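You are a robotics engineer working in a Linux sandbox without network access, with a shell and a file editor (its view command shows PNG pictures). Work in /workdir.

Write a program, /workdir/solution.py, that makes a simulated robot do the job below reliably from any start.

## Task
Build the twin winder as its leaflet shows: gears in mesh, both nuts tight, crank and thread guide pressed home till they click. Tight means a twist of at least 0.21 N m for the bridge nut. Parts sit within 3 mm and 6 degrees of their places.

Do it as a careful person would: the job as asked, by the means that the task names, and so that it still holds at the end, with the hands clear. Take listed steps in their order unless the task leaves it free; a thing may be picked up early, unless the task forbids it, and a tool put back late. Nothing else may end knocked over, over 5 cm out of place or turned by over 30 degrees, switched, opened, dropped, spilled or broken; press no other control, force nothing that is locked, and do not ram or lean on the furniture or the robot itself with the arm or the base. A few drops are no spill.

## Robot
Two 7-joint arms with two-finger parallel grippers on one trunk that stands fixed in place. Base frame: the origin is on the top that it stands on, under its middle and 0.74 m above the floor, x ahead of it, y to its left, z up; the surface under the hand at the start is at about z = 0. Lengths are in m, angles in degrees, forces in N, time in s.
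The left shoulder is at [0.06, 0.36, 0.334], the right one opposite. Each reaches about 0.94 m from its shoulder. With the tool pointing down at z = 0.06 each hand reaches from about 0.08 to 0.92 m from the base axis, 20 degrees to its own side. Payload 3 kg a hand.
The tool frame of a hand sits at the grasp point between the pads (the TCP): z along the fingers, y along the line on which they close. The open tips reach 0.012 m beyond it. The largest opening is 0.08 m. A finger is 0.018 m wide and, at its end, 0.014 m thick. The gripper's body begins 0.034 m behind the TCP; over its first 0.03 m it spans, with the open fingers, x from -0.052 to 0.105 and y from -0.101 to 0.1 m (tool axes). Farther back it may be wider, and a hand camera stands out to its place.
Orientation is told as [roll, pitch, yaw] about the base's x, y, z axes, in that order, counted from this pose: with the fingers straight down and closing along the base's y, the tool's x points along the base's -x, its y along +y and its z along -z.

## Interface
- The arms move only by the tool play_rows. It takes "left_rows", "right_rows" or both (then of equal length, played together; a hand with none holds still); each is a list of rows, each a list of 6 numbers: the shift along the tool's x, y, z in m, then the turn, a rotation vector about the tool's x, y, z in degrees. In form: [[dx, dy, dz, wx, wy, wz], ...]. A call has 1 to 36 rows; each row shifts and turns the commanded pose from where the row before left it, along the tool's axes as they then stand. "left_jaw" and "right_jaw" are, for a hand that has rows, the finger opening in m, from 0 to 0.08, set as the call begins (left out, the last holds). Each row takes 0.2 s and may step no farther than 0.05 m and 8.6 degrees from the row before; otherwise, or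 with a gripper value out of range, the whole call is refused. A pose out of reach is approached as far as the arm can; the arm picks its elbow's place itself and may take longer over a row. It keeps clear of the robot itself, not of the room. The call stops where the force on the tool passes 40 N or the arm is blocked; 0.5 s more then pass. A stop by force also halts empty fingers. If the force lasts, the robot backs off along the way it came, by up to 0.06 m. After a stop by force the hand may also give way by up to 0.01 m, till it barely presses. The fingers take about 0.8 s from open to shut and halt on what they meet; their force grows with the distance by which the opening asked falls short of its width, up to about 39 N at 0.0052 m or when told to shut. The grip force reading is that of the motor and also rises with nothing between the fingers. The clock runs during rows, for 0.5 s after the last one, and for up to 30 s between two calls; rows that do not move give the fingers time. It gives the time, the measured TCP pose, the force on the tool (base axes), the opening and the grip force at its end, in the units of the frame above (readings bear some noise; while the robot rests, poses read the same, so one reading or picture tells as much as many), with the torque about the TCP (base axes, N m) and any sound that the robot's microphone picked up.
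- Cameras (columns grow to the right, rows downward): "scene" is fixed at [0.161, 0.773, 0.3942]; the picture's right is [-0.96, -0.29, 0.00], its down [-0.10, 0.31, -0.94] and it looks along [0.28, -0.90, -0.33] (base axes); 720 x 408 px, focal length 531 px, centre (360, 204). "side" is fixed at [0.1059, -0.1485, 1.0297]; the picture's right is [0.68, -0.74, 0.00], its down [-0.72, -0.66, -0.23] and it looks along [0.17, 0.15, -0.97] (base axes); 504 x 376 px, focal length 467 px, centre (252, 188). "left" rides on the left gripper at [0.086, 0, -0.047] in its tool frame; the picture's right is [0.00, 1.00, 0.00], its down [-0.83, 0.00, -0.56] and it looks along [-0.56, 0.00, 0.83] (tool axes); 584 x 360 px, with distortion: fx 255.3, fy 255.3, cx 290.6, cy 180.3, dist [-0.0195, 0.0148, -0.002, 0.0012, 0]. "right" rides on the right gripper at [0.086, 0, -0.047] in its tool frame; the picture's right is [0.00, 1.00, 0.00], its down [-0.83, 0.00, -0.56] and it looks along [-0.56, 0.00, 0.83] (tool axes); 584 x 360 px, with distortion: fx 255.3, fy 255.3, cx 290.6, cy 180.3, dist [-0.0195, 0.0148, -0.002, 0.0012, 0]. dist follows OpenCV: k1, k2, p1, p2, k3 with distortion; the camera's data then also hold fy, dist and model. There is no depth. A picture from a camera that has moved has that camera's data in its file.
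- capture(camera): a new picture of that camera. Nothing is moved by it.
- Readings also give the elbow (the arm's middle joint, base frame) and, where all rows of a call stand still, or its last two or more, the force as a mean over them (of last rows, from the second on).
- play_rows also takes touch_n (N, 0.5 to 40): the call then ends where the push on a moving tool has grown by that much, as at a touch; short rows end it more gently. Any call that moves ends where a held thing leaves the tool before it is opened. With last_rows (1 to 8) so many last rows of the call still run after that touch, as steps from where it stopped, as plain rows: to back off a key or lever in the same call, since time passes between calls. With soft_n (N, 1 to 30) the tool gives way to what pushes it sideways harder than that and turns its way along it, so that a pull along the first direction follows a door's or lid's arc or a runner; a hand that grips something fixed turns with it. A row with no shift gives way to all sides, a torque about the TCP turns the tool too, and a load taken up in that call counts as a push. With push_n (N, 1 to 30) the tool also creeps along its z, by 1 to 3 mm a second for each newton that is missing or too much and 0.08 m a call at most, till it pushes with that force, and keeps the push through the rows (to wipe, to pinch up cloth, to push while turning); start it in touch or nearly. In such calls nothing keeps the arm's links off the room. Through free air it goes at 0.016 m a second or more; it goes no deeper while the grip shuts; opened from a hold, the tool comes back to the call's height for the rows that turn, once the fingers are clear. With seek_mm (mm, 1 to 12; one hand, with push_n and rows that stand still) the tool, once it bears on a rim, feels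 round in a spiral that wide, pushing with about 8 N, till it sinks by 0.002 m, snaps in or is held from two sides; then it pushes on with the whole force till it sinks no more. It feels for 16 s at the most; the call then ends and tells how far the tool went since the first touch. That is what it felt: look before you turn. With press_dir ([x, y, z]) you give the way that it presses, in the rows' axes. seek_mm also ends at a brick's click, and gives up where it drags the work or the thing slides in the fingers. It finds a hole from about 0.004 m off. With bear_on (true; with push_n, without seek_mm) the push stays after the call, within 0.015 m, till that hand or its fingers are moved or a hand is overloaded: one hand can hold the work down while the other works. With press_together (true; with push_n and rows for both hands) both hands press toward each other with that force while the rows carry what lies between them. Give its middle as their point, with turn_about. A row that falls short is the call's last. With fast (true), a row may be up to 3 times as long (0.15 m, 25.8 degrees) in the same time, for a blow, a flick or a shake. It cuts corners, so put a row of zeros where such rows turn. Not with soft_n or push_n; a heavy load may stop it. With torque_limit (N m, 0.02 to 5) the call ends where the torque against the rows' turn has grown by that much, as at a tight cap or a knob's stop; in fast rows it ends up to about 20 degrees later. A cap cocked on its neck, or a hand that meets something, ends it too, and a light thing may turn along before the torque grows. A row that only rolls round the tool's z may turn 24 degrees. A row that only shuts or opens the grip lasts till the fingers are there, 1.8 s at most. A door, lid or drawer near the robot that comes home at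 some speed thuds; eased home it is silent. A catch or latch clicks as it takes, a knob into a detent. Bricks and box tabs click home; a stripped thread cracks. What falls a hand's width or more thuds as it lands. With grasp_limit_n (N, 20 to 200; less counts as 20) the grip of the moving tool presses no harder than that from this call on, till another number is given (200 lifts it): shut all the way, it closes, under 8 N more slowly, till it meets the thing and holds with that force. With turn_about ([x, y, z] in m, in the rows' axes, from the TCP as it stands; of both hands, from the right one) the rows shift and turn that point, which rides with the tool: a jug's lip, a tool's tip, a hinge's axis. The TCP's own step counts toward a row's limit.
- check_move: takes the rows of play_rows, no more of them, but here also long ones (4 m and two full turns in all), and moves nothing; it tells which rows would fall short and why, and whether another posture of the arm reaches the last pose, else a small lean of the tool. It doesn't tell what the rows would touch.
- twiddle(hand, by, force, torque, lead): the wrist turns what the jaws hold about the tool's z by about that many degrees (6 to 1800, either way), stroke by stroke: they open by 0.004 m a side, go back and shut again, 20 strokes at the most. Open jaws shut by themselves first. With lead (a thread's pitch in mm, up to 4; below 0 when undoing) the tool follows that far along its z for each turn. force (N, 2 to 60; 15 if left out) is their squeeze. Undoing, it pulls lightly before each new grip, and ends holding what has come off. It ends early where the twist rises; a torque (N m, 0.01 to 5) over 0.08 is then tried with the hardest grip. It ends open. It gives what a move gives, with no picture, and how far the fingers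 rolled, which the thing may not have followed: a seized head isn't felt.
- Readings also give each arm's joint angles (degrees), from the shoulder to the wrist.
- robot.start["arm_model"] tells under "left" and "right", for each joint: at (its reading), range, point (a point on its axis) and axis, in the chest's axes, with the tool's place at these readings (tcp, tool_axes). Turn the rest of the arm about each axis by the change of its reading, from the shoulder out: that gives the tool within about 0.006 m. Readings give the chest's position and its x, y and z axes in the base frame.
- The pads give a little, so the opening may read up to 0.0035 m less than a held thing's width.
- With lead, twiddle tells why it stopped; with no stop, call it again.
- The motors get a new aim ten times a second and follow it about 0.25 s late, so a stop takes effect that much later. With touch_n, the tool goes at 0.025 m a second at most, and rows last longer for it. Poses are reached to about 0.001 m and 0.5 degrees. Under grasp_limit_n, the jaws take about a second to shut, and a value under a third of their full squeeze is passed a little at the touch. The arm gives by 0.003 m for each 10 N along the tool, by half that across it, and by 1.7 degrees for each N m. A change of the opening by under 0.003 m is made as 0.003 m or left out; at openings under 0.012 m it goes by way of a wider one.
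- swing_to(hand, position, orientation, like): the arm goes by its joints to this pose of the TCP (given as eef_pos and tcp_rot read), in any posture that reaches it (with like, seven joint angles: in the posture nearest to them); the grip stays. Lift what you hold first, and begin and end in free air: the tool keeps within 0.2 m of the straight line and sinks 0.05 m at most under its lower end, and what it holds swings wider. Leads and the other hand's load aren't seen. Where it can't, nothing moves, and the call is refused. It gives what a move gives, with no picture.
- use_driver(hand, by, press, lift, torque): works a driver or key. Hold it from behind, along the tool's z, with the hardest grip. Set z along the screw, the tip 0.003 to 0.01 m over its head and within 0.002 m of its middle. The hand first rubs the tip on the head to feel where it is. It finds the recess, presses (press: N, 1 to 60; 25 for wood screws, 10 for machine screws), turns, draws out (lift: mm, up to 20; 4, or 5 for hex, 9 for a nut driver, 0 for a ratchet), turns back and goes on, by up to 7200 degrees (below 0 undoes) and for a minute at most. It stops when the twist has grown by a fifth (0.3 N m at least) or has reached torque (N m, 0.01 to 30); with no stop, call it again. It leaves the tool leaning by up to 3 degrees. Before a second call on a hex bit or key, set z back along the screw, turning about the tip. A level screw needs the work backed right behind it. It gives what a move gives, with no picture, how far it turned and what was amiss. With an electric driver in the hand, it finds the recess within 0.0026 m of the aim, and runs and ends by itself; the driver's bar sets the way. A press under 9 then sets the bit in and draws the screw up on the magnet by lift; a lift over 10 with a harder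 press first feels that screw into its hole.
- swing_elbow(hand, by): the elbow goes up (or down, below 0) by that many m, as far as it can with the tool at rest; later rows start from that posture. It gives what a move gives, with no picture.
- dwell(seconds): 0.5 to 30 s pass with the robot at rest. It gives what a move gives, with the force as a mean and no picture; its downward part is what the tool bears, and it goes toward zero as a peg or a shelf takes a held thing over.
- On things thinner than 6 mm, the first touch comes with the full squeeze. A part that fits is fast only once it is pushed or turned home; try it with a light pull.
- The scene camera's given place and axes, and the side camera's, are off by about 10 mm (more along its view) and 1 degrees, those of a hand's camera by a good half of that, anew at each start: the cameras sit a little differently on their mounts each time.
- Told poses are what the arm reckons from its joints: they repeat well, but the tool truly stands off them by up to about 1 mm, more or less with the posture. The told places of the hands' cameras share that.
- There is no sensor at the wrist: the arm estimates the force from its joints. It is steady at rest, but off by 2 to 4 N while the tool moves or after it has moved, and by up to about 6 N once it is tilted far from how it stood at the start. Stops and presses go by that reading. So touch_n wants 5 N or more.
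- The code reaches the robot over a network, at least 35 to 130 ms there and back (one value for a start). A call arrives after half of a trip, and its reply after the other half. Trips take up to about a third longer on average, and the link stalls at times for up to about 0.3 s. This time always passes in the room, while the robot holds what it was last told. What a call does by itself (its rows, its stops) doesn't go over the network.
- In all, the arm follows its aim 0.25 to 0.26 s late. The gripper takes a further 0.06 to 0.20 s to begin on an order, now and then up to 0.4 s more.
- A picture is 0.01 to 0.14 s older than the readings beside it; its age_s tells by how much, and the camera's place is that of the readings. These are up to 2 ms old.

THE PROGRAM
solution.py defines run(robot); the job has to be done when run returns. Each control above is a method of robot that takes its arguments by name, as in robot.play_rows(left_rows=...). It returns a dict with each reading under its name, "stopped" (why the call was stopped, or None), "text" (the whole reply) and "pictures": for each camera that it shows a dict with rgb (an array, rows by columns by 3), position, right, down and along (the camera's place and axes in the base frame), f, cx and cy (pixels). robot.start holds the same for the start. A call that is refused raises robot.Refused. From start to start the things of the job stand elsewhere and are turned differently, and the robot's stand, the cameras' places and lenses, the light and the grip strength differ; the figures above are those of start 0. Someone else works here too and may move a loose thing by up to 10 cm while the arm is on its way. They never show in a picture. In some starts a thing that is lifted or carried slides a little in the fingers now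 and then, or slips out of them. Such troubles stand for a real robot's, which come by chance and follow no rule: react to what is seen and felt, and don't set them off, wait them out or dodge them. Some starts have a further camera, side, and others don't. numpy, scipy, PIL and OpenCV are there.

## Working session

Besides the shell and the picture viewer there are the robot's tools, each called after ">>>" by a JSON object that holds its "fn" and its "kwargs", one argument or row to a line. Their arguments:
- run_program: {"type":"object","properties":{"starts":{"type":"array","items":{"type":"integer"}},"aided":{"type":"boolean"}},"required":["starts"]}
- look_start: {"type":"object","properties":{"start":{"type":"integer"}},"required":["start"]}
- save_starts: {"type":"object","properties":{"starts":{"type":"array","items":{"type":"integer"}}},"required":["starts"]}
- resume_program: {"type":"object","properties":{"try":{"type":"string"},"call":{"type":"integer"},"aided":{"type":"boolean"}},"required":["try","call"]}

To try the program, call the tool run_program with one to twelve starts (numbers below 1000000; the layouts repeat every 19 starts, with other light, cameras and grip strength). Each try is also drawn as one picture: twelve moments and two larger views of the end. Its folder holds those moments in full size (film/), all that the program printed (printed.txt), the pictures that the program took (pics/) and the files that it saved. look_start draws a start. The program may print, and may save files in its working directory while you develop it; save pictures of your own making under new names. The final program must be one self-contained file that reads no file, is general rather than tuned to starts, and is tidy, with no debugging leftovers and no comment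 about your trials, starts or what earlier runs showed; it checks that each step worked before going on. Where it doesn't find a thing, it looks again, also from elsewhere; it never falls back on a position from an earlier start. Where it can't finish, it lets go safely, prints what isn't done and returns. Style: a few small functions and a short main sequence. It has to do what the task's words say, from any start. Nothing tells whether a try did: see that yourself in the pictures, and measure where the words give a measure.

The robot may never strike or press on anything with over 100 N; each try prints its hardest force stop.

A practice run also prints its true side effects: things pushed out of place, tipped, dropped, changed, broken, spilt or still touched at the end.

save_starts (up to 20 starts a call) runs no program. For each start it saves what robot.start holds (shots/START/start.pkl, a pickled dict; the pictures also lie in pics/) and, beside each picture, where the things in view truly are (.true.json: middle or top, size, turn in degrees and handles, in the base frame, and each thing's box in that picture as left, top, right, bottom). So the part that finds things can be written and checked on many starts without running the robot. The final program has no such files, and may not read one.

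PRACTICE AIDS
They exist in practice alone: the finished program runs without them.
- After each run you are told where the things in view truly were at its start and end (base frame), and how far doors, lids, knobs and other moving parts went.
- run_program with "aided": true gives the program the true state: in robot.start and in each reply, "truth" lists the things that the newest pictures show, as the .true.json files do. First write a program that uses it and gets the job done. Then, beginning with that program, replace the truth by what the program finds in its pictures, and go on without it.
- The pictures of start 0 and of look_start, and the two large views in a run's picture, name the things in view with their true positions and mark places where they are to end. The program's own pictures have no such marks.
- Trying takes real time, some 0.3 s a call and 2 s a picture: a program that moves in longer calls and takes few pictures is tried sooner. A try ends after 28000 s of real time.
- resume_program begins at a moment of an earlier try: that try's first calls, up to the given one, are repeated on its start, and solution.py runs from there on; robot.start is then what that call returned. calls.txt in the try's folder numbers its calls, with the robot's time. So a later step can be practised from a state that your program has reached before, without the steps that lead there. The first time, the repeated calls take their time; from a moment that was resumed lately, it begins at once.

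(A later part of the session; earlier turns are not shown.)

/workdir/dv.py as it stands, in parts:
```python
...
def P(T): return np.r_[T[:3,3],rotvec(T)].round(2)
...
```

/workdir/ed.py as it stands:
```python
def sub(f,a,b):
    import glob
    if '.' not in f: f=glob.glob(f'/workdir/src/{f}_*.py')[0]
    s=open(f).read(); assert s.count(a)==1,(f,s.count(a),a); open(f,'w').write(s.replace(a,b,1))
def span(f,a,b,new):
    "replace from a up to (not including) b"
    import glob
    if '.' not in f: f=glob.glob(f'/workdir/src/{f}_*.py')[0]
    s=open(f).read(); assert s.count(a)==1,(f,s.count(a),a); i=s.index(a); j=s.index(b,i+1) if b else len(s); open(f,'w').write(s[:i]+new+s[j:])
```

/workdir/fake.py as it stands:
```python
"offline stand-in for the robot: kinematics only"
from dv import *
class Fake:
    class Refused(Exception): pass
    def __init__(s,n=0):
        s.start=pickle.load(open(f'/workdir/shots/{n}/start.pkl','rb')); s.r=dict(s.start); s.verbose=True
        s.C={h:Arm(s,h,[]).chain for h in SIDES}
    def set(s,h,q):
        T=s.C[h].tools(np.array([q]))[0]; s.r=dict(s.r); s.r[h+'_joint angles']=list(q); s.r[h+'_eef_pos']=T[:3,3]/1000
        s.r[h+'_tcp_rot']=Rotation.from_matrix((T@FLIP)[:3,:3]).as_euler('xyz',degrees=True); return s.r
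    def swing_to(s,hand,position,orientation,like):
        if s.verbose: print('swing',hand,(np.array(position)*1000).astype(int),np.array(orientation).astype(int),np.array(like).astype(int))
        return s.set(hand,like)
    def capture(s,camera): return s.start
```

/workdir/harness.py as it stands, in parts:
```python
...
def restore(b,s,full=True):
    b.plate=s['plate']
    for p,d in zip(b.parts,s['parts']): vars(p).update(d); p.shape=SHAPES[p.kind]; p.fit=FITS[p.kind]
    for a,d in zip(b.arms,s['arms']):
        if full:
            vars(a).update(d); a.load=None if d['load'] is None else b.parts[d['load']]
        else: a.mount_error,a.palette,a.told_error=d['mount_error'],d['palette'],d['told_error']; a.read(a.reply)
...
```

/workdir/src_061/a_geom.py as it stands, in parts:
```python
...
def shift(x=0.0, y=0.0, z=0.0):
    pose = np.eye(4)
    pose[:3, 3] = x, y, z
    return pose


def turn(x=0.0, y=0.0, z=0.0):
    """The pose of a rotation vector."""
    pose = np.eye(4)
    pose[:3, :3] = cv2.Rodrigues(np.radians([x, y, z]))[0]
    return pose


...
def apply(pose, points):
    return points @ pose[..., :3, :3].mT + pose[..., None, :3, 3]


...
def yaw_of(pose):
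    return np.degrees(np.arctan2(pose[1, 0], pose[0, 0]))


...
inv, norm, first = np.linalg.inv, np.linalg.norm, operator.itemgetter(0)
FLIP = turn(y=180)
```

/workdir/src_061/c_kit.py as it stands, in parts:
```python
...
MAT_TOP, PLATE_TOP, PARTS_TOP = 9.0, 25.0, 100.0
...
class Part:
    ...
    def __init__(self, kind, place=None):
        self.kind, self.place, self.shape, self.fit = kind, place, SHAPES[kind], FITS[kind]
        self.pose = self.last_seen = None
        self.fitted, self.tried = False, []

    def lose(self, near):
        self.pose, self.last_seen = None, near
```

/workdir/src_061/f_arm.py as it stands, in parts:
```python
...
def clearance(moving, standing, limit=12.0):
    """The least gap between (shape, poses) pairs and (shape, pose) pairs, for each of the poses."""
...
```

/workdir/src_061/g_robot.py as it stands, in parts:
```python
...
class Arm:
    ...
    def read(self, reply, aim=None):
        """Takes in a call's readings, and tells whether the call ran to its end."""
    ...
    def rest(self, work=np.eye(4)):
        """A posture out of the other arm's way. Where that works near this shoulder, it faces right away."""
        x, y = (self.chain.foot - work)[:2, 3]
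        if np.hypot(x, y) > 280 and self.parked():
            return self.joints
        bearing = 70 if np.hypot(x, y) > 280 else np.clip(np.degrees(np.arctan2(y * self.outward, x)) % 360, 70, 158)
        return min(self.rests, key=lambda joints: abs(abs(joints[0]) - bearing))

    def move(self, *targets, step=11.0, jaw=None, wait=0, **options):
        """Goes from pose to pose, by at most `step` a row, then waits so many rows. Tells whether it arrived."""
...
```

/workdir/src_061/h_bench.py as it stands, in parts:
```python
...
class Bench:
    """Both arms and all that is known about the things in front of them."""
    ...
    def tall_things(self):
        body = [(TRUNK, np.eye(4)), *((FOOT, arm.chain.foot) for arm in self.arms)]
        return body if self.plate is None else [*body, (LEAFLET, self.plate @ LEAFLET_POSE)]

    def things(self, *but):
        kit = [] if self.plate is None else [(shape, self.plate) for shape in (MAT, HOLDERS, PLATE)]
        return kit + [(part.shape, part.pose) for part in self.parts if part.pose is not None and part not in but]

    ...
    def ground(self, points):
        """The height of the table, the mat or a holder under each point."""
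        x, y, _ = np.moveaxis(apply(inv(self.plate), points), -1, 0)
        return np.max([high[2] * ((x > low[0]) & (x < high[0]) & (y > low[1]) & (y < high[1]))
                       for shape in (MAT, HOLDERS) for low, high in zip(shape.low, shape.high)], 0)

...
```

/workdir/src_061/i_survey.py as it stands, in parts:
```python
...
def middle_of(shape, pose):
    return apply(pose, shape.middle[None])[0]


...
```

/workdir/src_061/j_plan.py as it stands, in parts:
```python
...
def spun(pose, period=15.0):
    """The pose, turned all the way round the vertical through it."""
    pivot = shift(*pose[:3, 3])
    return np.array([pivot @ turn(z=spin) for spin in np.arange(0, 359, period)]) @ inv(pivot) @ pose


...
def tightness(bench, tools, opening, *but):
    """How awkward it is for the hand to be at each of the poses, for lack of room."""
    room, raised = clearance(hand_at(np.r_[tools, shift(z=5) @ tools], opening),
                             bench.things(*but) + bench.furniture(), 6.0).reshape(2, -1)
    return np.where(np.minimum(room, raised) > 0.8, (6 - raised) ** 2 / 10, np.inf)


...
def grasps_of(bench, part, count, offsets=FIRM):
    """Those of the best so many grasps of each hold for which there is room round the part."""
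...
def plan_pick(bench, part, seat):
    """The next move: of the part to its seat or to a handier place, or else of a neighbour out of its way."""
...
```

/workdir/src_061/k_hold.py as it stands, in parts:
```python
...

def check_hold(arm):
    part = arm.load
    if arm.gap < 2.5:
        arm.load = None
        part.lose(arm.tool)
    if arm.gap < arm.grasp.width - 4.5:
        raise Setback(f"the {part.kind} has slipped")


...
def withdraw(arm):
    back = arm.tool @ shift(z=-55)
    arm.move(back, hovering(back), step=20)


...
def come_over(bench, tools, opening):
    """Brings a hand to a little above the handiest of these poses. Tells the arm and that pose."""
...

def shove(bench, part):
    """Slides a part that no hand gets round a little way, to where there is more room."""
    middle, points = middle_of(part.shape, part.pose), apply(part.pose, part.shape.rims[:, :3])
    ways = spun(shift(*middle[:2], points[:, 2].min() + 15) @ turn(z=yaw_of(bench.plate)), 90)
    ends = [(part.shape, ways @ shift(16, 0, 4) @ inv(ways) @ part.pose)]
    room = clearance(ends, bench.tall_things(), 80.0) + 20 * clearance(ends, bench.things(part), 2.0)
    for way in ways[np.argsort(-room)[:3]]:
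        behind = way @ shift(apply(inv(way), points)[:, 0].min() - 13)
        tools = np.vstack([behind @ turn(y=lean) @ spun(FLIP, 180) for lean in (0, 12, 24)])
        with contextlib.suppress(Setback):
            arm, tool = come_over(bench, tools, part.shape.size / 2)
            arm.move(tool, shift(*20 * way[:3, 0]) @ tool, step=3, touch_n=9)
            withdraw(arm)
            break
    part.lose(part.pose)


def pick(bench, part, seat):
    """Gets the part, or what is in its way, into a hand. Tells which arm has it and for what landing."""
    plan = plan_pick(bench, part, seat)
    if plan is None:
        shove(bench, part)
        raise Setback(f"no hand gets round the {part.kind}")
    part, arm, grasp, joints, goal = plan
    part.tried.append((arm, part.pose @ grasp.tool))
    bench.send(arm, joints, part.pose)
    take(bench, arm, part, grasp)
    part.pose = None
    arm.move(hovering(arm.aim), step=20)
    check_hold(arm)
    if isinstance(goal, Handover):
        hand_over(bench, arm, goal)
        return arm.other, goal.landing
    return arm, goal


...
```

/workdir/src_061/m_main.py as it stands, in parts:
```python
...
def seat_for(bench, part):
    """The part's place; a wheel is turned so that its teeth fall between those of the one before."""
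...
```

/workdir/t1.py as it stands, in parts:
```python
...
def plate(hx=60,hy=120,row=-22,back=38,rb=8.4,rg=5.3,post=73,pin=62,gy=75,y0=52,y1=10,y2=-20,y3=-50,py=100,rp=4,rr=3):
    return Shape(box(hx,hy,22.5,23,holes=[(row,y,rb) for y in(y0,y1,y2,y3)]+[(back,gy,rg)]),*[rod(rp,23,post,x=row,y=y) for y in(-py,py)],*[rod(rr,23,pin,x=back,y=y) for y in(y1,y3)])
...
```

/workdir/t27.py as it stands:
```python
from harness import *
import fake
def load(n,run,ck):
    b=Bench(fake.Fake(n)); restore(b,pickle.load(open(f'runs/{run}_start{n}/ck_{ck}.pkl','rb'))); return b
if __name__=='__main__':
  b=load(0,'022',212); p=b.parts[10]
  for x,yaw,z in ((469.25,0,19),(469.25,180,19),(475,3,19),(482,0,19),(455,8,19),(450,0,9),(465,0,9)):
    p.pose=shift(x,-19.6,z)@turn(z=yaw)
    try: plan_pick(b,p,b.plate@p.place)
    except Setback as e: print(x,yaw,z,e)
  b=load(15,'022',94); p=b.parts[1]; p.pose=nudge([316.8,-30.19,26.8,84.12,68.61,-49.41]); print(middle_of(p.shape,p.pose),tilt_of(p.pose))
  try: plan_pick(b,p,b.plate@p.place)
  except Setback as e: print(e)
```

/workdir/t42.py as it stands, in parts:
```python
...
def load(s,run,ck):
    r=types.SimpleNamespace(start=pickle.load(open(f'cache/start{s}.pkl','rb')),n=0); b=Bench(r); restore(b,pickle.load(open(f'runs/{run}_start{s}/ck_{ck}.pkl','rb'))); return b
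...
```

```bash
cd /workdir && nproc && free -g | head -2 && grep -l "shove" t*.py e*.py; cat ed.py; cat t70.py | head -80; cat smoke.py | head -80
```

```text
2
               total        used        free      shared  buff/cache   available
Mem:               3           0           3           0           0           3
t49.py
def sub(f,a,b):
    import glob
    if '.' not in f: f=glob.glob(f'/workdir/src/{f}_*.py')[0]
    s=open(f).read(); assert s.count(a)==1,(f,s.count(a),a); open(f,'w').write(s.replace(a,b,1))
def span(f,a,b,new):
    "replace from a up to (not including) b"
    import glob
    if '.' not in f: f=glob.glob(f'/workdir/src/{f}_*.py')[0]
    s=open(f).read(); assert s.count(a)==1,(f,s.count(a),a); i=s.index(a); j=s.index(b,i+1) if b else len(s); open(f,'w').write(s[:i]+new+s[j:])
from smoke import *
import smoke
rows=pickle.load(open('cams.pkl','rb')); cam={r[1]:r[3] for r in rows[:40][::-1]}
init=F.__init__
for arg in sys.argv[1:]:
    n,c1,c2=map(int,arg.split(','))
    def new(s,k):
        init(s,k); s.start['pictures']['scene']['position']=cam[c1]/1000; s.start['pictures']['side']['position']=cam[c2]/1000
    F.__init__=new; t=time.time(); print(arg,cam[c1],cam[c2]); go(n); print(int(time.time()-t),'s',flush=True)
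"kinematic dry run: catches crashes and planning dead ends"
from t27 import *
import dv,sys,traceback
class F(fake.Fake):
    n=0
    def play_rows(s,touch_n=None,push_n=None,press_dir=None,**k):
        h='left' if 'left_rows' in k else 'right'; arm=[a for a in s.b.arms if a.side==h][0]
        q=np.array([s.r[h+'_joint angles']],float); T=s.C[h].tools(q)[0]; stop=None
        for r in k[h+'_rows']:
            assert norm(r[:3])<=.05 and norm(r[3:])<=8.6
            T=T@nudge([*np.multiply(r[:3],1000),*r[3:]]); q,ok=s.C[h].solve(T[None],q,4)
        if touch_n and touch_n!=9: T=shift(z=4 if touch_n==6 else 5 if touch_n==5 else 18)@T; q,ok=s.C[h].solve(T[None],q,5); stop='touch'
        r=s.set(h,q[0]); r['stopped']=stop; r['heard']='snap'; r[h+'_wrist_torque']=[0,0,0]
        if h+'_jaw' in k:
            r[h+'_finger_gap']=k[h+'_jaw']
            f=sys._getframe(2)
            if f.f_code.co_name=='take' and not k[h+'_jaw']: r[h+'_finger_gap']=f.f_locals['grasp'].width/1000
        return r
    def swing_to(s,**k): r=super().swing_to(**k); r['stopped']=None; s.n+=1; return r
    def twiddle(s,**k): return {**s.r,'stopped':'torque asked'}
def quiet(f):
    def g(*a):
        with contextlib.redirect_stdout(None): return f(*a)
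    return g
dv.fit=lambda shape,views,model,spread,reaches,screens=(),start=0.:(model(np.zeros(len(spread)),views[0]),np.zeros(len(spread)))[1]
dv.likeness=lambda *a:.8
dv.best_shift=lambda shape,pose,*a:pose
dv.shot=dv.keep=dv.checkpoint=lambda *a:None
dv.log=lambda *a:print(*a) if a[0] in('NOWAY',) or a[0]=='plan' and (a[4]!='seat' or a[6]>9) else None
_sd=dv.set_down
def sd(b,arm,l):
    p=arm.load; pose=l.plan(arm,arm.grasp)[1]; _sd(b,arm,l); p.pose=pose
dv.set_down=sd; dv.recognise=lambda *a:None
def go(n):
    b=Bench(F(n%19)); b.robot.b=b; b.robot.verbose=False; restore(b,pickle.load(open(f'cache/survey{n}.pkl','rb')),False)
    for a in b.arms: a.told_error=np.eye(4); a.read(a.reply)
    for a in b.arms: b.park(a)
    print('##',n)
    for p in b.parts:
        if p.pose is None: print('missing',p.kind); p.pose=b.plate@p.place; p.fitted=True; continue
        try: install(b,p)
        except Setback as e: print('STOP',e); break
    recover(b); print(b.robot.n,'swings')
    return b
if __name__=='__main__':
  for n in sys.argv[1:]: go(int(n))
```

```bash
cd /workdir && cat t49.py; cat t27.py | head -30; ls cache | tr '\n' ' '; cat runs/062_start147/printed.txt; sed -n 120,200p runs/062_start147/calls.txt | tr '\n' ';'
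```

```text
from t42 import *
import dv
b=load(35,'034',297); bar=b.parts[10]
for x in (133,140,150):
    bar.pose=b.plate@shift(x,0,19.5)@turn(z=.6)
    t=time.time(); p=plan_pick(b,bar,seat_for(b,bar)); print(x,p is not None,round(time.time()-t))
    class Done(Exception): pass
    def send(arm,j,tool): print('  shove',arm.side,j.round(),P(inv(b.plate)@tool@FLIP)); raise Done
    b.send=send
    try: shove(b,bar); print('  no shove')
    except Done: pass
from harness import *
import fake
def load(n,run,ck):
    b=Bench(fake.Fake(n)); restore(b,pickle.load(open(f'runs/{run}_start{n}/ck_{ck}.pkl','rb'))); return b
if __name__=='__main__':
  b=load(0,'022',212); p=b.parts[10]
  for x,yaw,z in ((469.25,0,19),(469.25,180,19),(475,3,19),(482,0,19),(455,8,19),(450,0,9),(465,0,9)):
    p.pose=shift(x,-19.6,z)@turn(z=yaw)
    try: plan_pick(b,p,b.plate@p.place)
    except Setback as e: print(x,yaw,z,e)
  b=load(15,'022',94); p=b.parts[1]; p.pose=nudge([316.8,-30.19,26.8,84.12,68.61,-49.41]); print(middle_of(p.shape,p.pose),tilt_of(p.pose))
  try: plan_pick(b,p,b.plate@p.place)
  except Setback as e: print(e)
c149.pkl case108.pkl ih149.pkl noroute.pkl start0.pkl start1.pkl start100.pkl start101.pkl start102.pkl start103.pkl start105.pkl start108.pkl start11.pkl start115.pkl start116.pkl start117.pkl start118.pkl start119.pkl start120.pkl start124.pkl start127.pkl start146.pkl start15.pkl start16.pkl start17.pkl start18.pkl start19.pkl start2.pkl start24.pkl start26.pkl start27.pkl start28.pkl start29.pkl start3.pkl start30.pkl start31.pkl start32.pkl start33.pkl start34.pkl start35.pkl start36.pkl start37.pkl start39.pkl start4.pkl start40.pkl start41.pkl start42.pkl start43.pkl start44.pkl start45.pkl start46.pkl start47.pkl start49.pkl start5.pkl start52.pkl start53.pkl start54.pkl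 start55.pkl start6.pkl start62.pkl start63.pkl start64.pkl start65.pkl start66.pkl start67.pkl start68.pkl start69.pkl start70.pkl start71.pkl start72.pkl start73.pkl start74.pkl start75.pkl start76.pkl start77.pkl start78.pkl start79.pkl start80.pkl start81.pkl start82.pkl start83.pkl start84.pkl start85.pkl start86.pkl start87.pkl start88.pkl start89.pkl start90.pkl start91.pkl start92.pkl start93.pkl start94.pkl start95.pkl start96.pkl start97.pkl start98.pkl start99.pkl state147.pkl state149.pkl survey0.pkl survey1.pkl survey100.pkl survey101.pkl survey102.pkl survey103.pkl survey105.pkl survey108.pkl survey11.pkl survey115.pkl survey116.pkl survey117.pkl survey118.pkl survey119.pkl survey120.pkl survey124.pkl survey127.pkl survey146.pkl survey15.pkl survey16.pkl survey17.pkl survey18.pkl survey19.pkl survey2.pkl survey24.pkl survey26.pkl survey27.pkl survey28.pkl survey29.pkl survey3.pkl survey30.pkl survey31.pkl survey32.pkl survey33.pkl survey34.pkl survey35.pkl survey36.pkl survey37.pkl survey39.pkl survey4.pkl survey40.pkl survey41.pkl survey42.pkl survey43.pkl survey44.pkl survey45.pkl survey46.pkl survey47.pkl survey49.pkl survey5.pkl survey52.pkl survey53.pkl survey54.pkl survey55.pkl survey6.pkl survey62.pkl survey63.pkl survey64.pkl survey65.pkl survey66.pkl survey67.pkl survey68.pkl survey69.pkl survey70.pkl survey71.pkl survey72.pkl survey73.pkl survey74.pkl survey75.pkl survey76.pkl survey77.pkl survey78.pkl survey79.pkl survey80.pkl survey81.pkl survey82.pkl survey83.pkl survey84.pkl survey85.pkl survey86.pkl survey87.pkl survey88.pkl survey89.pkl survey90.pkl survey91.pkl survey92.pkl survey93.pkl survey94.pkl survey95.pkl survey96.pkl survey97.pkl survey98.pkl survey99.pkl Setback: the bush has slipped.
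Setback: the fingers did not get round the bush.
Setback: the fingers did not get round the bush.
Setback: the fingers did not get round the bush.
Setback: no hand gets round the bush.
Setback: no hand gets round the bush.
Setback: no hand gets round the bush.
Setback: no hand gets round the bush.
Setback: no hand gets round the bush.
Setback: no hand gets round the bush.
Setback: the fingers did not get round the bush.
Stopped: the bush could not be fitted. Not done: bush, bush, bush, spindle gear, idler gear, spindle gear, big gear, spacer, spacer, bar, nut, nut, guide, red reel, green reel, red bobbin, green bobbin, crank
120 227.4 s swing_to;121 227.5 s capture;122 229.7 s swing_to;123 229.7 s capture;124 231.9 s swing_to;125 232.0 s capture;126 234.2 s swing_to;127 234.2 s capture;128 235.9 s swing_to;129 236.0 s capture;130 243.2 s swing_to;131 243.3 s capture;132 254.4 s swing_to;133 254.5 s capture;134 257.0 s play_rows;135 257.1 s capture;136 259.3 s play_rows;137 261.2 s play_rows;138 265.0 s swing_to;139 265.0 s capture;140 267.3 s swing_to;141 267.3 s capture;142 269.6 s swing_to;143 269.7 s capture;144 271.9 s swing_to;145 271.9 s capture;146 273.6 s swing_to;147 273.7 s capture;148 281.0 s swing_to;149 281.0 s capture;150 290.9 s swing_to;151 293.6 s swing_to;152 295.9 s swing_to;153 298.1 s swing_to;154 298.1 s capture;155 300.9 s play_rows;156 300.9 s capture;157 303.1 s play_rows;158 305.3 s play_rows;159 311.1 s swing_to;160 311.2 s capture;161 313.4 s swing_to;162 313.5 s capture;163 315.6 s swing_to;164 315.7 s capture;165 317.9 s swing_to;166 317.9 s capture;167 319.7 s swing_to;168 319.8 s capture;169 327.1 s swing_to;170 327.1 s capture;171 341.0 s swing_to;172 341.1 s capture;173 343.6 s play_rows;174 343.6 s capture;175 345.8 s play_rows;176 347.4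 s play_rows;177 349.5 s play_rows;178 352.7 s swing_to;179 355.1 s swing_to;180 357.6 s play_rows;181 361.7 s play_rows;182 363.1 s play_rows;183 365.3 s play_rows;184 366.1 s swing_to;185 367.5 s swing_to;186 367.6 s capture;187 369.3 s swing_to;188 369.4 s capture;189 372.4 s swing_to;190 374.0 s swing_to;191 374.0 s capture;192 375.9 s swing_to;193 377.2 s swing_to;194 377.2 s capture;195 378.1 s swing_to;196 378.2 s capture;197 383.9 s swing_to;198 383.9 s capture;199 392.6 s swing_to;200 392.6 s capture;
```

```bash
cd /workdir && cat > t74.py <<'E'
"random resting poses for which no pick is planned"
from harness import *
import fake,dv
dv.log=lambda *a:None
def scene(n,i):
    b=Bench(fake.Fake(n%19)); b.robot.verbose=False
    restore(b,pickle.load(open(f'cache/survey{n}.pkl','rb')),False)
    for a in b.arms: a.told_error=np.eye(4); a.read(a.reply)
    for a in b.arms: a.read({**b.robot.set(a.side,a.rest()),'stopped':None})
    for p in b.parts[:i]: p.fitted=True; p.pose=b.plate@p.place
    b.parts[i].pose=None
    return b,b.parts[i]
if __name__=='__main__':
    seed=int(sys.argv[1]); R=np.random.default_rng(seed); out=[]; total=0; t0=time.time()
    while time.time()-t0<420:
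        n=int(R.choice(range(62,100))); i=int(R.choice([0,1,2,3,8,9,11,12,13,14,16,17,18]))
        b,p=scene(n,i)
        for _ in range(10):
            tilt=R.choice([0,90,90]) if p.kind not in('nut','crank') and 'bobbin' not in p.kind else R.choice([0,0,0,90]) if p.kind!='crank' else 0
            pose=b.plate@shift(R.uniform(-150,160),R.uniform(-300,300))@turn(z=R.uniform(0,360))@turn(y=tilt)
            pose=shift(z=MAT_TOP-apply(pose,p.shape.rims[:,:3])[:,2].min())@pose
            if clearance([(p.shape,pose[None])],b.things()[1:]+b.tall_things())[0]<0.2: continue
            total+=1; p.pose=pose
            if not any(True for _ in grasps_of(b,p,400)):
                plan=plan_pick(b,p,seat_for(b,p))
                print(n,i,p.kind,tilt,P(inv(b.plate)@pose)[:3],None if plan is None else plan[0].kind+(' self' if plan[0] is p else ''),flush=True)
                out.append((n,i,pose))
            p.pose=None
    print(len(out),'of',total); pickle.dump(out,open(f'cache/lodged{seed}.pkl','wb'))
E
export OMP_NUM_THREADS=1 OPENBLAS_NUM_THREADS=1; python3 t74.py 1 > /tmp/l1.txt 2>&1 & python3 t74.py 2 > /tmp/l2.txt 2>&1; wait; cat /tmp/l1.txt /tmp/l2.txt
```

```text
75 17 green bobbin 0 [-32.07 135.18   9.  ] green bobbin self
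67 1 bush 90 [ 83.54 -97.29  16.67] bush self
81 9 spacer 90 [-133.83 -173.16   17.85] spacer self
88 0 bush 90 [ 73.27 -63.32  16.67] bush self
64 8 spacer 90 [94.41  1.16 17.85] spacer self
89 16 red bobbin 0 [139.87  53.89   9.  ] red bobbin self
92 8 spacer 90 [ 76.33 -41.58  17.85] spacer self
95 2 bush 90 [ 99.13 -22.55  16.67] bush self
95 2 bush 90 [149.45 -61.91  16.67] bush self
95 2 bush 90 [ 151.08 -295.61   16.67] bush self
65 3 bush 90 [-126.    214.02   16.67] bush self
65 3 bush 90 [76.36 11.48 16.67] bush self
65 3 bush 0 [99.3  92.34  8.8 ] bush self
71 1 bush 90 [-76.68 -10.44  16.67] bush self
78 8 spacer 90 [-117.66 -263.62   17.85] spacer self
77 8 spacer 90 [ 122.78 -204.61   17.85] spacer self
69 1 bush 0 [ 39.9 129.1   8.8] bush self
86 12 nut 0 [136.56 -50.38   9.  ] nut self
75 3 bush 90 [-71.28 -93.    16.67] bush self
84 0 bush 90 [ 113.43 -140.99   16.67] bush self
84 0 bush 90 [151.54  -8.53  16.67] None
94 1 bush 90 [ 81.82 -12.15  16.67] bush self
89 11 nut 0 [-95.28 278.48   9.  ] nut self
92 13 guide 90 [-132.63 -247.16   17.85] red bobbin
94 9 spacer 90 [-140.91 -251.99   17.85] spacer self
76 3 bush 90 [  -2.02 -271.37   16.67] bush self
71 8 spacer 90 [   9.   -260.62   17.85] spacer self
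65 3 bush 90 [  0.65 215.02  16.67] bush self
64 3 bush 90 [ 49.76 262.84  16.67] bush self
79 11 nut 0 [130.85  94.8    9.  ] nut self
71 3 bush 90 [-111.38 -293.22   16.67] bush self
99 8 spacer 90 [ 138.25 -143.53   17.85] spacer self
95 3 bush 90 [ -55.89 -193.11   16.67] bush self
92 9 spacer 90 [-108.53 -107.08   17.85] spacer self
92 9 spacer 90 [-82.78  50.11  17.85] spacer self
99 16 red bobbin 0 [127.18  41.32   9.  ] red bobbin self
87 13 guide 90 [-69.49 219.74  17.85] guide self
98 8 spacer 90 [ 43.66 135.34  17.85] spacer self
68 9 spacer 90 [ 144.54 -176.95   17.85] spacer self
68 9 spacer 90 [ -95.78 -238.27   17.85] spacer self
85 3 bush 90 [-41.09 271.77  16.67] bush self
85 3 bush 90 [-81.02 -78.14  16.67] bush self
65 2 bush 90 [93.21 10.65 16.67] bush self
65 2 bush 0 [150.21  -4.66   8.8 ] bush self
73 9 spacer 90 [ -95.34 -265.5    17.85] spacer self
66 2 bush 90 [125.76 130.58  16.67] bush self
66 2 bush 90 [ 83.91 -29.78  16.67] bush self
81 3 bush 0 [ 69.85 -79.87   8.8 ] bush self
62 2 bush 90 [ -65.72 -221.25   16.67] bush self
62 2 bush 90 [ 87.11 101.68  16.67] bush self
62 2 bush 90 [ 69.5  131.83  16.67] bush self
51 of 1016
80 2 bush 90 [-69.57 -46.48  16.67] bush self
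91 0 bush 90 [ 71.92 -27.48  16.67] bush self
65 17 green bobbin 0 [115.15  94.71   9.  ] green bobbin self
96 1 bush 90 [157.84 290.47  16.67] bush self
84 11 nut 0 [137.31 -42.09   9.  ] nut self
73 3 bush 90 [  29.31 -138.87   16.67] nut
87 11 nut 90 [ -12.3  -134.68   23.45] nut self
93 13 guide 0 [-146.3   252.27    9.  ] guide self
74 2 bush 90 [154.85 200.3   16.67] bush self
75 3 bush 0 [  77.59 -229.65    8.8 ] bush self
80 1 bush 90 [-148.52  206.77   16.67] bush self
68 0 bush 90 [  65.88 -297.68   16.67] bush self
99 13 guide 90 [74.82 53.11 17.85] guide self
87 0 bush 90 [ -46.66 -255.58   16.67] red bobbin
83 1 bush 90 [ 89.93 112.79  16.67] bush self
66 0 bush 90 [137.11 227.21  16.67] spindle gear
66 0 bush 90 [ -19.95 -235.04   16.67] bush self
62 1 bush 90 [ 79.78 -94.23  16.67] bush self
86 1 bush 90 [-21.28 211.56  16.67] bush self
86 1 bush 90 [-92.7  204.55  16.67] bush self
67 3 bush 90 [128.98 130.71  16.67] bush self
67 3 bush 90 [79.23 14.22 16.67] bush self
67 3 bush 0 [ -23.84 -129.12    8.8 ] bush self
67 3 bush 90 [149.15 -17.46  16.67] bush self
92 3 bush 0 [-135.01 -224.96    8.8 ] spacer
92 3 bush 90 [-80.78  53.82  16.67] bush self
65 3 bush 90 [144.84  27.3   16.67] bush self
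84 8 spacer 90 [ 128.56 -155.73   17.85] spacer self
87 16 red bobbin 90 [136.58 -48.    21.29] red bobbin self
87 2 bush 90 [139.67 214.21  16.67] spindle gear
87 2 bush 0 [151.38  88.89   8.8 ] bush self
96 0 bush 90 [ -54.57 -284.2    16.67] green reel
96 0 bush 90 [  20.76 -133.59   16.67] bush self
64 9 spacer 90 [ 93.68 -36.19  17.85] spacer self
84 2 bush 90 [-122.42  215.61   16.67] big gear
65 1 bush 90 [123.52 223.61  16.67] bush self
65 1 bush 90 [  76.11 -278.72   16.67] bush self
68 0 bush 90 [ 96.58 286.17  16.67] spindle gear
68 0 bush 90 [ -19.41 -234.1    16.67] bush self
66 9 spacer 90 [-62.07 143.37  17.85] spacer self
88 1 bush 90 [-15.95 263.36  16.67] big gear
74 1 bush 90 [  60.39 -136.82   16.67] bush self
92 3 bush 90 [-138.97  265.97   16.67] big gear
68 1 bush 90 [ 92.83 114.26  16.67] bush self
92 2 bush 90 [ 132.34 -208.46   16.67] bush self
73 2 bush 90 [97.85 80.51 16.67] bush self
79 3 bush 90 [-132.17   73.33   16.67] bush self
79 3 bush 90 [ -80.05 -113.48   16.67] bush self
88 3 bush 90 [ 66.18 -21.33  16.67] None
88 8 spacer 90 [-144.89 -294.98   17.85] green reel
50 of 993
```

```bash
cd /workdir && cat > e67.py <<'E'
from ed import *
span('k','def shove(bench, part):','def pick(bench','''def shove(bench, part):
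    """Slides a part that no hand gets round a little way, to where there is more room, and not off the mat."""
    middle, points = middle_of(part.shape, part.pose), apply(part.pose, part.shape.rims[:, :3])
    ways = spun(shift(*middle[:2], points[:, 2].min() + 15) @ turn(z=yaw_of(bench.plate)), 45)
    ends = [(part.shape, ways @ shift(16, 0, 4) @ inv(ways) @ part.pose)]
    on_level = bench.ground((ways @ shift(30))[:, :3, 3]) >= min(bench.ground(middle[None])[0], MAT_TOP)
    free = on_level & (clearance(ends, bench.things(part)) > -1)
    room = clearance(ends, bench.tall_things(), 80.0) + clearance(ends, bench.things(part)[1:], 25.0)
    for way in ways[free][np.argsort(-room[free])]:
        along, across, _ = apply(inv(way), points).T
        tools = np.vstack([way @ shift(along[abs(across) < 20].min() - 13, aside) @ turn(y=lean) @ spun(FLIP, 180)
                           for lean in (0, 12, 24) for aside in (0, -6, 6, -12, 12)])
        with contextlib.suppress(Setback):
            arm, tool = come_over(bench, tools, 58 * (part.kind == "bar")); log("  shove", yaw_of(way), P(tool @ FLIP))
            arm.move(tool, shift(*20 * way[:3, 0]) @ tool, step=3, touch_n=9)
            withdraw(arm)
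            break
    part.lose(part.pose)


''')
sub('k','''    plan = plan_pick(bench, part, seat)
    if plan is None:
        shove(bench, part)
''','''    plan = plan_pick(bench, part, seat) if part.fumbles < 3 else None
    if plan is None:
        part.fumbles = 0
        shove(bench, part)
''')
sub('k','''    part.tried.append((arm, part.pose @ grasp.tool))
''','''    part.tried.append((arm, part.pose @ grasp.tool))
    part.fumbles += 1
''')
sub('k','''    check_hold(arm)
    if isinstance(goal, Handover):''','''    check_hold(arm)
    part.fumbles = 0
    if isinstance(goal, Handover):''')
sub('c','self.fitted, self.tried = False, []','self.fitted, self.tried, self.fumbles = False, [], 0')
E
python3 e67.py; cat > t75.py <<'E'
"how many shoves till a firm grasp exists (pure translation)"
from t74 import *
import collections
cases=sum((pickle.load(open(f'cache/lodged{s}.pkl','rb')) for s in sys.argv[1:]),[])
res=collections.Counter()
dv.withdraw=lambda a:None
for n,i,pose in cases:
    b,p=scene(n,i); p.pose=pose; b.send=lambda *a:None; moves=[]
    for a in b.arms: a.move=lambda *t,**k: moves.append(t) if len(t)==2 else None
    tr=[]
    for k in range(5):
        moves.clear(); before=p.pose; shove(b,p)
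        if not moves: out=f'stuck{k}'; break
        d=(moves[0][1]-moves[0][0])[:3,3]/20; p.pose=shift(*16*d)@before
        tr.append((int(round(np.degrees(np.arctan2(d[1],d[0])))),int(round(np.cross(d,moves[0][0][:3,3]-middle_of(p.shape,before))[2]))))
        if any(True for _ in grasps_of(b,p,400)): out=f'ok{k+1}'; break
    else: out='never'
    res[out]+=1; print(n,i,p.kind,P(inv(b.plate)@pose)[:3],out,tr,flush=True)
print(res)
E
export OMP_NUM_THREADS=1 OPENBLAS_NUM_THREADS=1; python3 t75.py 1 > /tmp/l1.txt 2>&1 & python3 t75.py 2 > /tmp/l2.txt 2>&1; wait; cat /tmp/l1.txt /tmp/l2.txt
```

```text
75 17 green bobbin [-32.07 135.18   9.  ] stuck0 []
67 1 bush [ 83.54 -97.29  16.67] stuck0 []
81 9 spacer [-133.83 -173.16   17.85] stuck0 []
88 0 bush [ 73.27 -63.32  16.67] stuck0 []
64 8 spacer [94.41  1.16 17.85] never [(-90, -6), (90, 6), (-90, -6), (90, 6), (-90, -6)]
89 16 red bobbin [139.87  53.89   9.  ] ok3 [(-180, 6), (-180, 6), (-180, 6)]
92 8 spacer [ 76.33 -41.58  17.85] stuck0 []
95 2 bush [ 99.13 -22.55  16.67] never [(90, 12), (90, 12), (-90, -12), (90, 12), (-90, -12)]
95 2 bush [149.45 -61.91  16.67] stuck0 []
95 2 bush [ 151.08 -295.61   16.67] stuck0 []
65 3 bush [-126.    214.02   16.67] stuck0 []
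65 3 bush [76.36 11.48 16.67] never [(-90, 6), (90, -6), (-90, 6), (90, -6), (-90, 6)]
65 3 bush [99.3  92.34  8.8 ] stuck0 []
71 1 bush [-76.68 -10.44  16.67] stuck1 [(-90, -12)]
78 8 spacer [-117.66 -263.62   17.85] stuck1 [(-135, 12)]
77 8 spacer [ 122.78 -204.61   17.85] ok1 [(180, 0)]
69 1 bush [ 39.9 129.1   8.8] stuck1 [(-180, -12)]
86 12 nut [136.56 -50.38   9.  ] stuck0 []
75 3 bush [-71.28 -93.    16.67] stuck0 []
84 0 bush [ 113.43 -140.99   16.67] ok1 [(-180, 6)]
84 0 bush [151.54  -8.53  16.67] stuck0 []
94 1 bush [ 81.82 -12.15  16.67] stuck0 []
89 11 nut [-95.28 278.48   9.  ] stuck0 []
92 13 guide [-132.63 -247.16   17.85] stuck0 []
94 9 spacer [-140.91 -251.99   17.85] stuck0 []
76 3 bush [  -2.02 -271.37   16.67] ok1 [(45, 12)]
71 8 spacer [   9.   -260.62   17.85] ok1 [(-45, 12)]
65 3 bush [  0.65 215.02  16.67] never [(-180, 12), (-180, 12), (-180, 6), (-180, 6), (-180, 6)]
64 3 bush [ 49.76 262.84  16.67] stuck0 []
79 11 nut [130.85  94.8    9.  ] ok2 [(180, -12), (180, -12)]
71 3 bush [-111.38 -293.22   16.67] ok2 [(-135, -12), (-135, -12)]
99 8 spacer [ 138.25 -143.53   17.85] stuck0 []
95 3 bush [ -55.89 -193.11   16.67] ok1 [(-180, 12)]
92 9 spacer [-108.53 -107.08   17.85] ok2 [(45, 12), (45, 12)]
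92 9 spacer [-82.78  50.11  17.85] stuck0 []
99 16 red bobbin [127.18  41.32   9.  ] ok1 [(-180, -6)]
87 13 guide [-69.49 219.74  17.85] never [(0, -12), (0, -12), (-180, 12), (0, -12), (-180, 12)]
98 8 spacer [ 43.66 135.34  17.85] ok1 [(0, 6)]
68 9 spacer [ 144.54 -176.95   17.85] stuck0 []
68 9 spacer [ -95.78 -238.27   17.85] stuck0 []
85 3 bush [-41.09 271.77  16.67] never [(0, 12), (0, 6), (0, 6), (-180, -6), (0, 6)]
85 3 bush [-81.02 -78.14  16.67] stuck1 [(-90, -6)]
65 2 bush [93.21 10.65 16.67] never [(-90, 0), (45, -12), (-90, -12), (90, 12), (-90, -12)]
65 2 bush [150.21  -4.66   8.8 ] stuck0 []
73 9 spacer [ -95.34 -265.5    17.85] stuck0 []
66 2 bush [125.76 130.58  16.67] ok2 [(-180, -12), (-180, -12)]
66 2 bush [ 83.91 -29.78  16.67] stuck0 []
81 3 bush [ 69.85 -79.87   8.8 ] stuck0 []
62 2 bush [ -65.72 -221.25   16.67] stuck0 []
62 2 bush [ 87.11 101.68  16.67] never [(-90, 6), (-90, 6), (-90, 6), (-90, 0), (-90, 0)]
62 2 bush [ 69.5  131.83  16.67] ok1 [(135, -12)]
Counter({'stuck0': 26, 'never': 8, 'ok1': 8, 'stuck1': 4, 'ok2': 4, 'ok3': 1})
80 2 bush [-69.57 -46.48  16.67] never [(90, 12), (90, 12), (90, 12), (90, 12), (90, 12)]
91 0 bush [ 71.92 -27.48  16.67] stuck0 []
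65 17 green bobbin [115.15  94.71   9.  ] ok1 [(-180, -12)]
96 1 bush [157.84 290.47  16.67] stuck0 []
84 11 nut [137.31 -42.09   9.  ] ok2 [(-180, -12), (-180, 6)]
73 3 bush [  29.31 -138.87   16.67] stuck0 []
87 11 nut [ -12.3  -134.68   23.45] stuck0 []
93 13 guide [-146.3   252.27    9.  ] stuck0 []
74 2 bush [154.85 200.3   16.67] stuck1 [(0, -12)]
75 3 bush [  77.59 -229.65    8.8 ] stuck0 []
80 1 bush [-148.52  206.77   16.67] stuck0 []
68 0 bush [  65.88 -297.68   16.67] stuck1 [(0, -6)]
99 13 guide [74.82 53.11 17.85] stuck0 []
87 0 bush [ -46.66 -255.58   16.67] ok1 [(0, 12)]
83 1 bush [ 89.93 112.79  16.67] never [(-90, 12), (-90, 6), (-90, 6), (-90, 0), (90, 0)]
66 0 bush [137.11 227.21  16.67] stuck0 []
66 0 bush [ -19.95 -235.04   16.67] ok1 [(-90, 12)]
62 1 bush [ 79.78 -94.23  16.67] never [(90, -6), (-90, 6), (90, -6), (-90, 6), (90, -6)]
86 1 bush [-21.28 211.56  16.67] never [(-180, 6), (-180, 6), (-180, 6), (-180, 6), (-180, 12)]
86 1 bush [-92.7  204.55  16.67] ok2 [(-180, 6), (-180, 6)]
67 3 bush [128.98 130.71  16.67] ok1 [(-180, -6)]
67 3 bush [79.23 14.22 16.67] stuck0 []
67 3 bush [ -23.84 -129.12    8.8 ] stuck0 []
67 3 bush [149.15 -17.46  16.67] stuck0 []
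92 3 bush [-135.01 -224.96    8.8 ] stuck0 []
92 3 bush [-80.78  53.82  16.67] stuck2 [(-90, -12), (-90, -12)]
65 3 bush [144.84  27.3   16.67] stuck0 []
84 8 spacer [ 128.56 -155.73   17.85] ok1 [(-180, -6)]
87 16 red bobbin [136.58 -48.    21.29] stuck0 []
87 2 bush [139.67 214.21  16.67] stuck0 []
87 2 bush [151.38  88.89   8.8 ] stuck0 []
96 0 bush [ -54.57 -284.2    16.67] stuck0 []
96 0 bush [  20.76 -133.59   16.67] stuck0 []
64 9 spacer [ 93.68 -36.19  17.85] stuck0 []
84 2 bush [-122.42  215.61   16.67] stuck0 []
65 1 bush [123.52 223.61  16.67] stuck1 [(45, -6)]
65 1 bush [  76.11 -278.72   16.67] never [(90, 12), (90, 12), (-90, 12), (90, 12), (-90, 12)]
68 0 bush [ 96.58 286.17  16.67] stuck0 []
68 0 bush [ -19.41 -234.1    16.67] ok1 [(-90, -6)]
66 9 spacer [-62.07 143.37  17.85] stuck1 [(0, 12)]
88 1 bush [-15.95 263.36  16.67] stuck0 []
74 1 bush [  60.39 -136.82   16.67] never [(-180, -12), (0, -12), (-180, -12), (0, -12), (-180, -12)]
92 3 bush [-138.97  265.97   16.67] stuck0 []
68 1 bush [ 92.83 114.26  16.67] ok1 [(90, 0)]
92 2 bush [ 132.34 -208.46   16.67] ok1 [(-135, 12)]
73 2 bush [97.85 80.51 16.67] stuck0 []
79 3 bush [-132.17   73.33   16.67] stuck0 []
79 3 bush [ -80.05 -113.48   16.67] ok1 [(90, 12)]
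88 3 bush [ 66.18 -21.33  16.67] stuck0 []
88 8 spacer [-144.89 -294.98   17.85] stuck0 []
Counter({'stuck0': 28, 'ok1': 9, 'never': 6, 'stuck1': 4, 'ok2': 2, 'stuck2': 1})
```

```bash
cd /workdir && cat > e68.py <<'E'
from ed import *
span('k','def shove(bench, part):','def pick(bench','''def shoves(bench, part):
    """The pushes that would give the part more room, the best first, each with the tool poses to start from."""
    middle, points = middle_of(part.shape, part.pose), apply(part.pose, part.shape.rims[:, :3])
    level = points[:, 2].min() + min(0.4 * np.ptp(points[:, 2]), 8)
    ways = spun(shift(*middle[:2], level) @ turn(z=yaw_of(bench.plate)), 45)
    ends = [(part.shape, ways @ shift(16, 0, 4) @ inv(ways) @ part.pose)]
    room = clearance(ends, bench.tall_things(), 80.0) + clearance(ends, bench.things(part)[1:], 25.0)
    stays_up = bench.ground((ways @ shift(30))[:, :3, 3]) >= min(bench.ground(middle[None])[0], MAT_TOP)
    free = stays_up & (clearance(ends, bench.things(part)) > -1)
    hands = np.vstack([spun(turn(y=lean), YAWS) for lean in LEANS]) @ FLIP @ shift(z=-12)
    for way in ways[free][np.argsort(-room[free])]:
        along, across, _ = apply(inv(way), points).T
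        tools = np.vstack([way @ shift(along[abs(across) < 20].min() - 19, aside) @ hands for aside in (0, -5, 5)])
        push = shift(*24 * way[:3, 0])
        if len(tools := tools[tightness(bench, push @ tools, 0, part) < np.inf]):
            yield push, tools


def shove(bench, part):
    """Slides a part that no hand gets round a little way with the shut fingertips."""
    for push, tools in shoves(bench, part):
        with contextlib.suppress(Setback):
            arm, tool = come_over(bench, tools, 0); log("  shove", push[:3, 3], P(tool @ FLIP))
            arm.move(tool, push @ tool, step=3, touch_n=9)
            withdraw(arm)
            break
    part.lose(part.pose)


''')
E
python3 e68.py; python3 - <<'E'
s=open('/workdir/t75.py').read()
s=s.replace("for s in sys.argv[1:]),[])","for s in '12'),[]); dv.YAWS=int(sys.argv[1]); dv.LEANS=eval(sys.argv[2])")
open('/workdir/t75.py','w').write(s)
E
export OMP_NUM_THREADS=1 OPENBLAS_NUM_THREADS=1; time (python3 t75.py 90 "(0,-15,15,-30,30)" > /tmp/l1.txt 2>&1 & python3 t75.py 22 "(0,-15,15,-30,30)" > /tmp/l2.txt 2>&1; wait); tail -n1 /tmp/l1.txt; cat /tmp/l2.txt
```

```text
Counter({'ok1': 34, 'stuck0': 23, 'never': 19, 'ok2': 13, 'stuck2': 7, 'stuck1': 2, 'ok3': 1, 'stuck3': 1, 'ok4': 1})
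75 17 green bobbin [-32.07 135.18   9.  ] ok1 [(-180, -9)]
67 1 bush [ 83.54 -97.29  16.67] ok2 [(-90, -6), (-90, -6)]
81 9 spacer [-133.83 -173.16   17.85] never [(135, -11), (-45, 7), (135, -11), (-45, 7), (135, -11)]
88 0 bush [ 73.27 -63.32  16.67] never [(90, -13), (90, -13), (90, -13), (90, -13), (90, -13)]
64 8 spacer [94.41  1.16 17.85] stuck2 [(90, 6), (90, 2)]
89 16 red bobbin [139.87  53.89   9.  ] stuck0 []
92 8 spacer [ 76.33 -41.58  17.85] never [(90, -11), (90, -11), (90, -12), (90, -12), (-90, 11)]
95 2 bush [ 99.13 -22.55  16.67] never [(90, 6), (90, 6), (90, 6), (-90, -10), (90, 6)]
95 2 bush [149.45 -61.91  16.67] stuck0 []
95 2 bush [ 151.08 -295.61   16.67] stuck0 []
65 3 bush [-126.    214.02   16.67] stuck0 []
65 3 bush [76.36 11.48 16.67] ok2 [(-90, 6), (-90, 9)]
65 3 bush [99.3  92.34  8.8 ] stuck0 []
71 1 bush [-76.68 -10.44  16.67] ok1 [(90, -6)]
78 8 spacer [-117.66 -263.62   17.85] ok1 [(0, 13)]
77 8 spacer [ 122.78 -204.61   17.85] ok1 [(180, 6)]
69 1 bush [ 39.9 129.1   8.8] ok1 [(0, 6)]
86 12 nut [136.56 -50.38   9.  ] ok2 [(-180, 3), (-180, -6)]
75 3 bush [-71.28 -93.    16.67] never [(90, 10), (90, 6), (90, 6), (90, 6), (90, 6)]
84 0 bush [ 113.43 -140.99   16.67] ok1 [(-180, 6)]
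84 0 bush [151.54  -8.53  16.67] never [(90, 1), (90, 1), (90, 1), (-90, 2), (90, 1)]
94 1 bush [ 81.82 -12.15  16.67] never [(90, 6), (90, 0), (90, 0), (-90, -1), (90, 0)]
89 11 nut [-95.28 278.48   9.  ] stuck2 [(-180, -5), (-180, -6)]
92 13 guide [-132.63 -247.16   17.85] stuck1 [(135, -11)]
94 9 spacer [-140.91 -251.99   17.85] ok2 [(-90, 13), (-90, 12)]
76 3 bush [  -2.02 -271.37   16.67] stuck2 [(45, 7), (-90, -6)]
71 8 spacer [   9.   -260.62   17.85] ok2 [(90, -12), (135, 2)]
65 3 bush [  0.65 215.02  16.67] never [(-180, 6), (-180, 6), (-180, 6), (-180, 6), (-180, 10)]
64 3 bush [ 49.76 262.84  16.67] stuck0 []
79 11 nut [130.85  94.8    9.  ] ok1 [(180, -5)]
71 3 bush [-111.38 -293.22   16.67] ok1 [(-45, 8)]
99 8 spacer [ 138.25 -143.53   17.85] ok2 [(-90, 6), (-90, 6)]
95 3 bush [ -55.89 -193.11   16.67] ok1 [(-180, 1)]
92 9 spacer [-108.53 -107.08   17.85] ok1 [(135, -6)]
92 9 spacer [-82.78  50.11  17.85] never [(-90, -6), (90, 6), (-90, -6), (90, 6), (-90, -6)]
99 16 red bobbin [127.18  41.32   9.  ] ok1 [(-180, 6)]
87 13 guide [-69.49 219.74  17.85] ok3 [(-180, 2), (-180, 13), (-180, 13)]
98 8 spacer [ 43.66 135.34  17.85] ok1 [(0, 0)]
68 9 spacer [ 144.54 -176.95   17.85] ok3 [(135, 8), (-180, -6), (-180, -6)]
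68 9 spacer [ -95.78 -238.27   17.85] never [(-45, 13), (135, -9), (-45, 13), (135, -9), (-45, 13)]
85 3 bush [-41.09 271.77  16.67] never [(0, 6), (-180, 4), (0, 6), (-180, 4), (0, 6)]
85 3 bush [-81.02 -78.14  16.67] ok1 [(90, 6)]
65 2 bush [93.21 10.65 16.67] never [(90, 3), (-90, 0), (90, 3), (-90, 0), (90, 3)]
65 2 bush [150.21  -4.66   8.8 ] stuck3 [(-90, 6), (-90, 6), (-90, 6)]
73 9 spacer [ -95.34 -265.5    17.85] ok1 [(90, -7)]
66 2 bush [125.76 130.58  16.67] ok1 [(-180, -5)]
66 2 bush [ 83.91 -29.78  16.67] ok1 [(90, 4)]
81 3 bush [ 69.85 -79.87   8.8 ] never [(90, -13), (90, -12), (90, -12), (90, -12), (90, -12)]
62 2 bush [ -65.72 -221.25   16.67] ok1 [(90, -4)]
62 2 bush [ 87.11 101.68  16.67] never [(-90, 9), (-90, 5), (-90, 6), (-90, 5), (-90, 5)]
62 2 bush [ 69.5  131.83  16.67] ok1 [(135, -10)]
80 2 bush [-69.57 -46.48  16.67] never [(90, 6), (90, 6), (90, 6), (90, 6), (90, 6)]
91 0 bush [ 71.92 -27.48  16.67] never [(90, -13), (90, -13), (90, -13), (90, -13), (90, -13)]
65 17 green bobbin [115.15  94.71   9.  ] ok4 [(-180, -6), (-180, -6), (-90, 10), (-90, 9)]
96 1 bush [157.84 290.47  16.67] ok1 [(90, -9)]
84 11 nut [137.31 -42.09   9.  ] ok1 [(135, -1)]
73 3 bush [  29.31 -138.87   16.67] stuck0 []
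87 11 nut [ -12.3  -134.68   23.45] ok1 [(-180, 10)]
93 13 guide [-146.3   252.27    9.  ] stuck0 []
74 2 bush [154.85 200.3   16.67] never [(-90, -7), (90, 10), (-90, -7), (90, 10), (-90, -7)]
75 3 bush [  77.59 -229.65    8.8 ] stuck0 []
80 1 bush [-148.52  206.77   16.67] stuck1 [(45, -10)]
68 0 bush [  65.88 -297.68   16.67] stuck2 [(0, -6), (135, 2)]
99 13 guide [74.82 53.11 17.85] ok1 [(90, -12)]
87 0 bush [ -46.66 -255.58   16.67] ok1 [(-45, -2)]
83 1 bush [ 89.93 112.79  16.67] ok1 [(90, 0)]
66 0 bush [137.11 227.21  16.67] stuck1 [(90, -3)]
66 0 bush [ -19.95 -235.04   16.67] ok1 [(45, 0)]
62 1 bush [ 79.78 -94.23  16.67] ok2 [(-90, 0), (-90, 1)]
86 1 bush [-21.28 211.56  16.67] never [(-180, 3), (-180, 13), (-180, 6), (-180, 10), (-180, 6)]
86 1 bush [-92.7  204.55  16.67] ok2 [(-180, 6), (-180, 6)]
67 3 bush [128.98 130.71  16.67] ok1 [(135, 0)]
67 3 bush [79.23 14.22 16.67] never [(90, 3), (90, 3), (-90, 0), (90, 3), (-90, 0)]
67 3 bush [ -23.84 -129.12    8.8 ] ok2 [(-180, 13), (-180, 6)]
67 3 bush [149.15 -17.46  16.67] stuck2 [(-90, 3), (-90, 3)]
92 3 bush [-135.01 -224.96    8.8 ] stuck0 []
92 3 bush [-80.78  53.82  16.67] stuck2 [(-90, -2), (-90, -2)]
65 3 bush [144.84  27.3   16.67] ok1 [(-90, 3)]
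84 8 spacer [ 128.56 -155.73   17.85] ok1 [(-135, 6)]
87 16 red bobbin [136.58 -48.    21.29] ok2 [(-180, -5), (-180, -8)]
87 2 bush [139.67 214.21  16.67] stuck0 []
87 2 bush [151.38  88.89   8.8 ] stuck0 []
96 0 bush [ -54.57 -284.2    16.67] stuck2 [(-90, 6), (-90, 6)]
96 0 bush [  20.76 -133.59   16.67] ok1 [(0, -6)]
64 9 spacer [ 93.68 -36.19  17.85] never [(90, 6), (90, 3), (90, 3), (90, 0), (-90, 0)]
84 2 bush [-122.42  215.61   16.67] stuck0 []
65 1 bush [123.52 223.61  16.67] ok1 [(-135, 6)]
65 1 bush [  76.11 -278.72   16.67] stuck1 [(90, 4)]
68 0 bush [ 96.58 286.17  16.67] never [(-180, 4), (-180, 6), (0, 6), (-180, 6), (0, 6)]
68 0 bush [ -19.41 -234.1    16.67] ok1 [(-90, 0)]
66 9 spacer [-62.07 143.37  17.85] never [(0, 6), (-180, -9), (0, 6), (-180, -9), (0, 6)]
88 1 bush [-15.95 263.36  16.67] stuck0 []
74 1 bush [  60.39 -136.82   16.67] ok1 [(-180, -6)]
92 3 bush [-138.97  265.97   16.67] stuck0 []
68 1 bush [ 92.83 114.26  16.67] ok1 [(90, 6)]
92 2 bush [ 132.34 -208.46   16.67] ok1 [(-135, 6)]
73 2 bush [97.85 80.51 16.67] stuck0 []
79 3 bush [-132.17   73.33   16.67] ok2 [(0, -13), (0, -13)]
79 3 bush [ -80.05 -113.48   16.67] ok1 [(-90, -6)]
88 3 bush [ 66.18 -21.33  16.67] never [(90, -10), (90, -10), (90, -10), (90, -10), (-90, 6)]
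88 8 spacer [-144.89 -294.98   17.85] stuck1 [(-90, 9)]
Counter({'ok1': 35, 'never': 23, 'stuck0': 16, 'ok2': 11, 'stuck2': 7, 'stuck1': 5, 'ok3': 2, 'stuck3': 1, 'ok4': 1})
real	2m12.492s
user	3m30.872s
sys	0m6.786s
```

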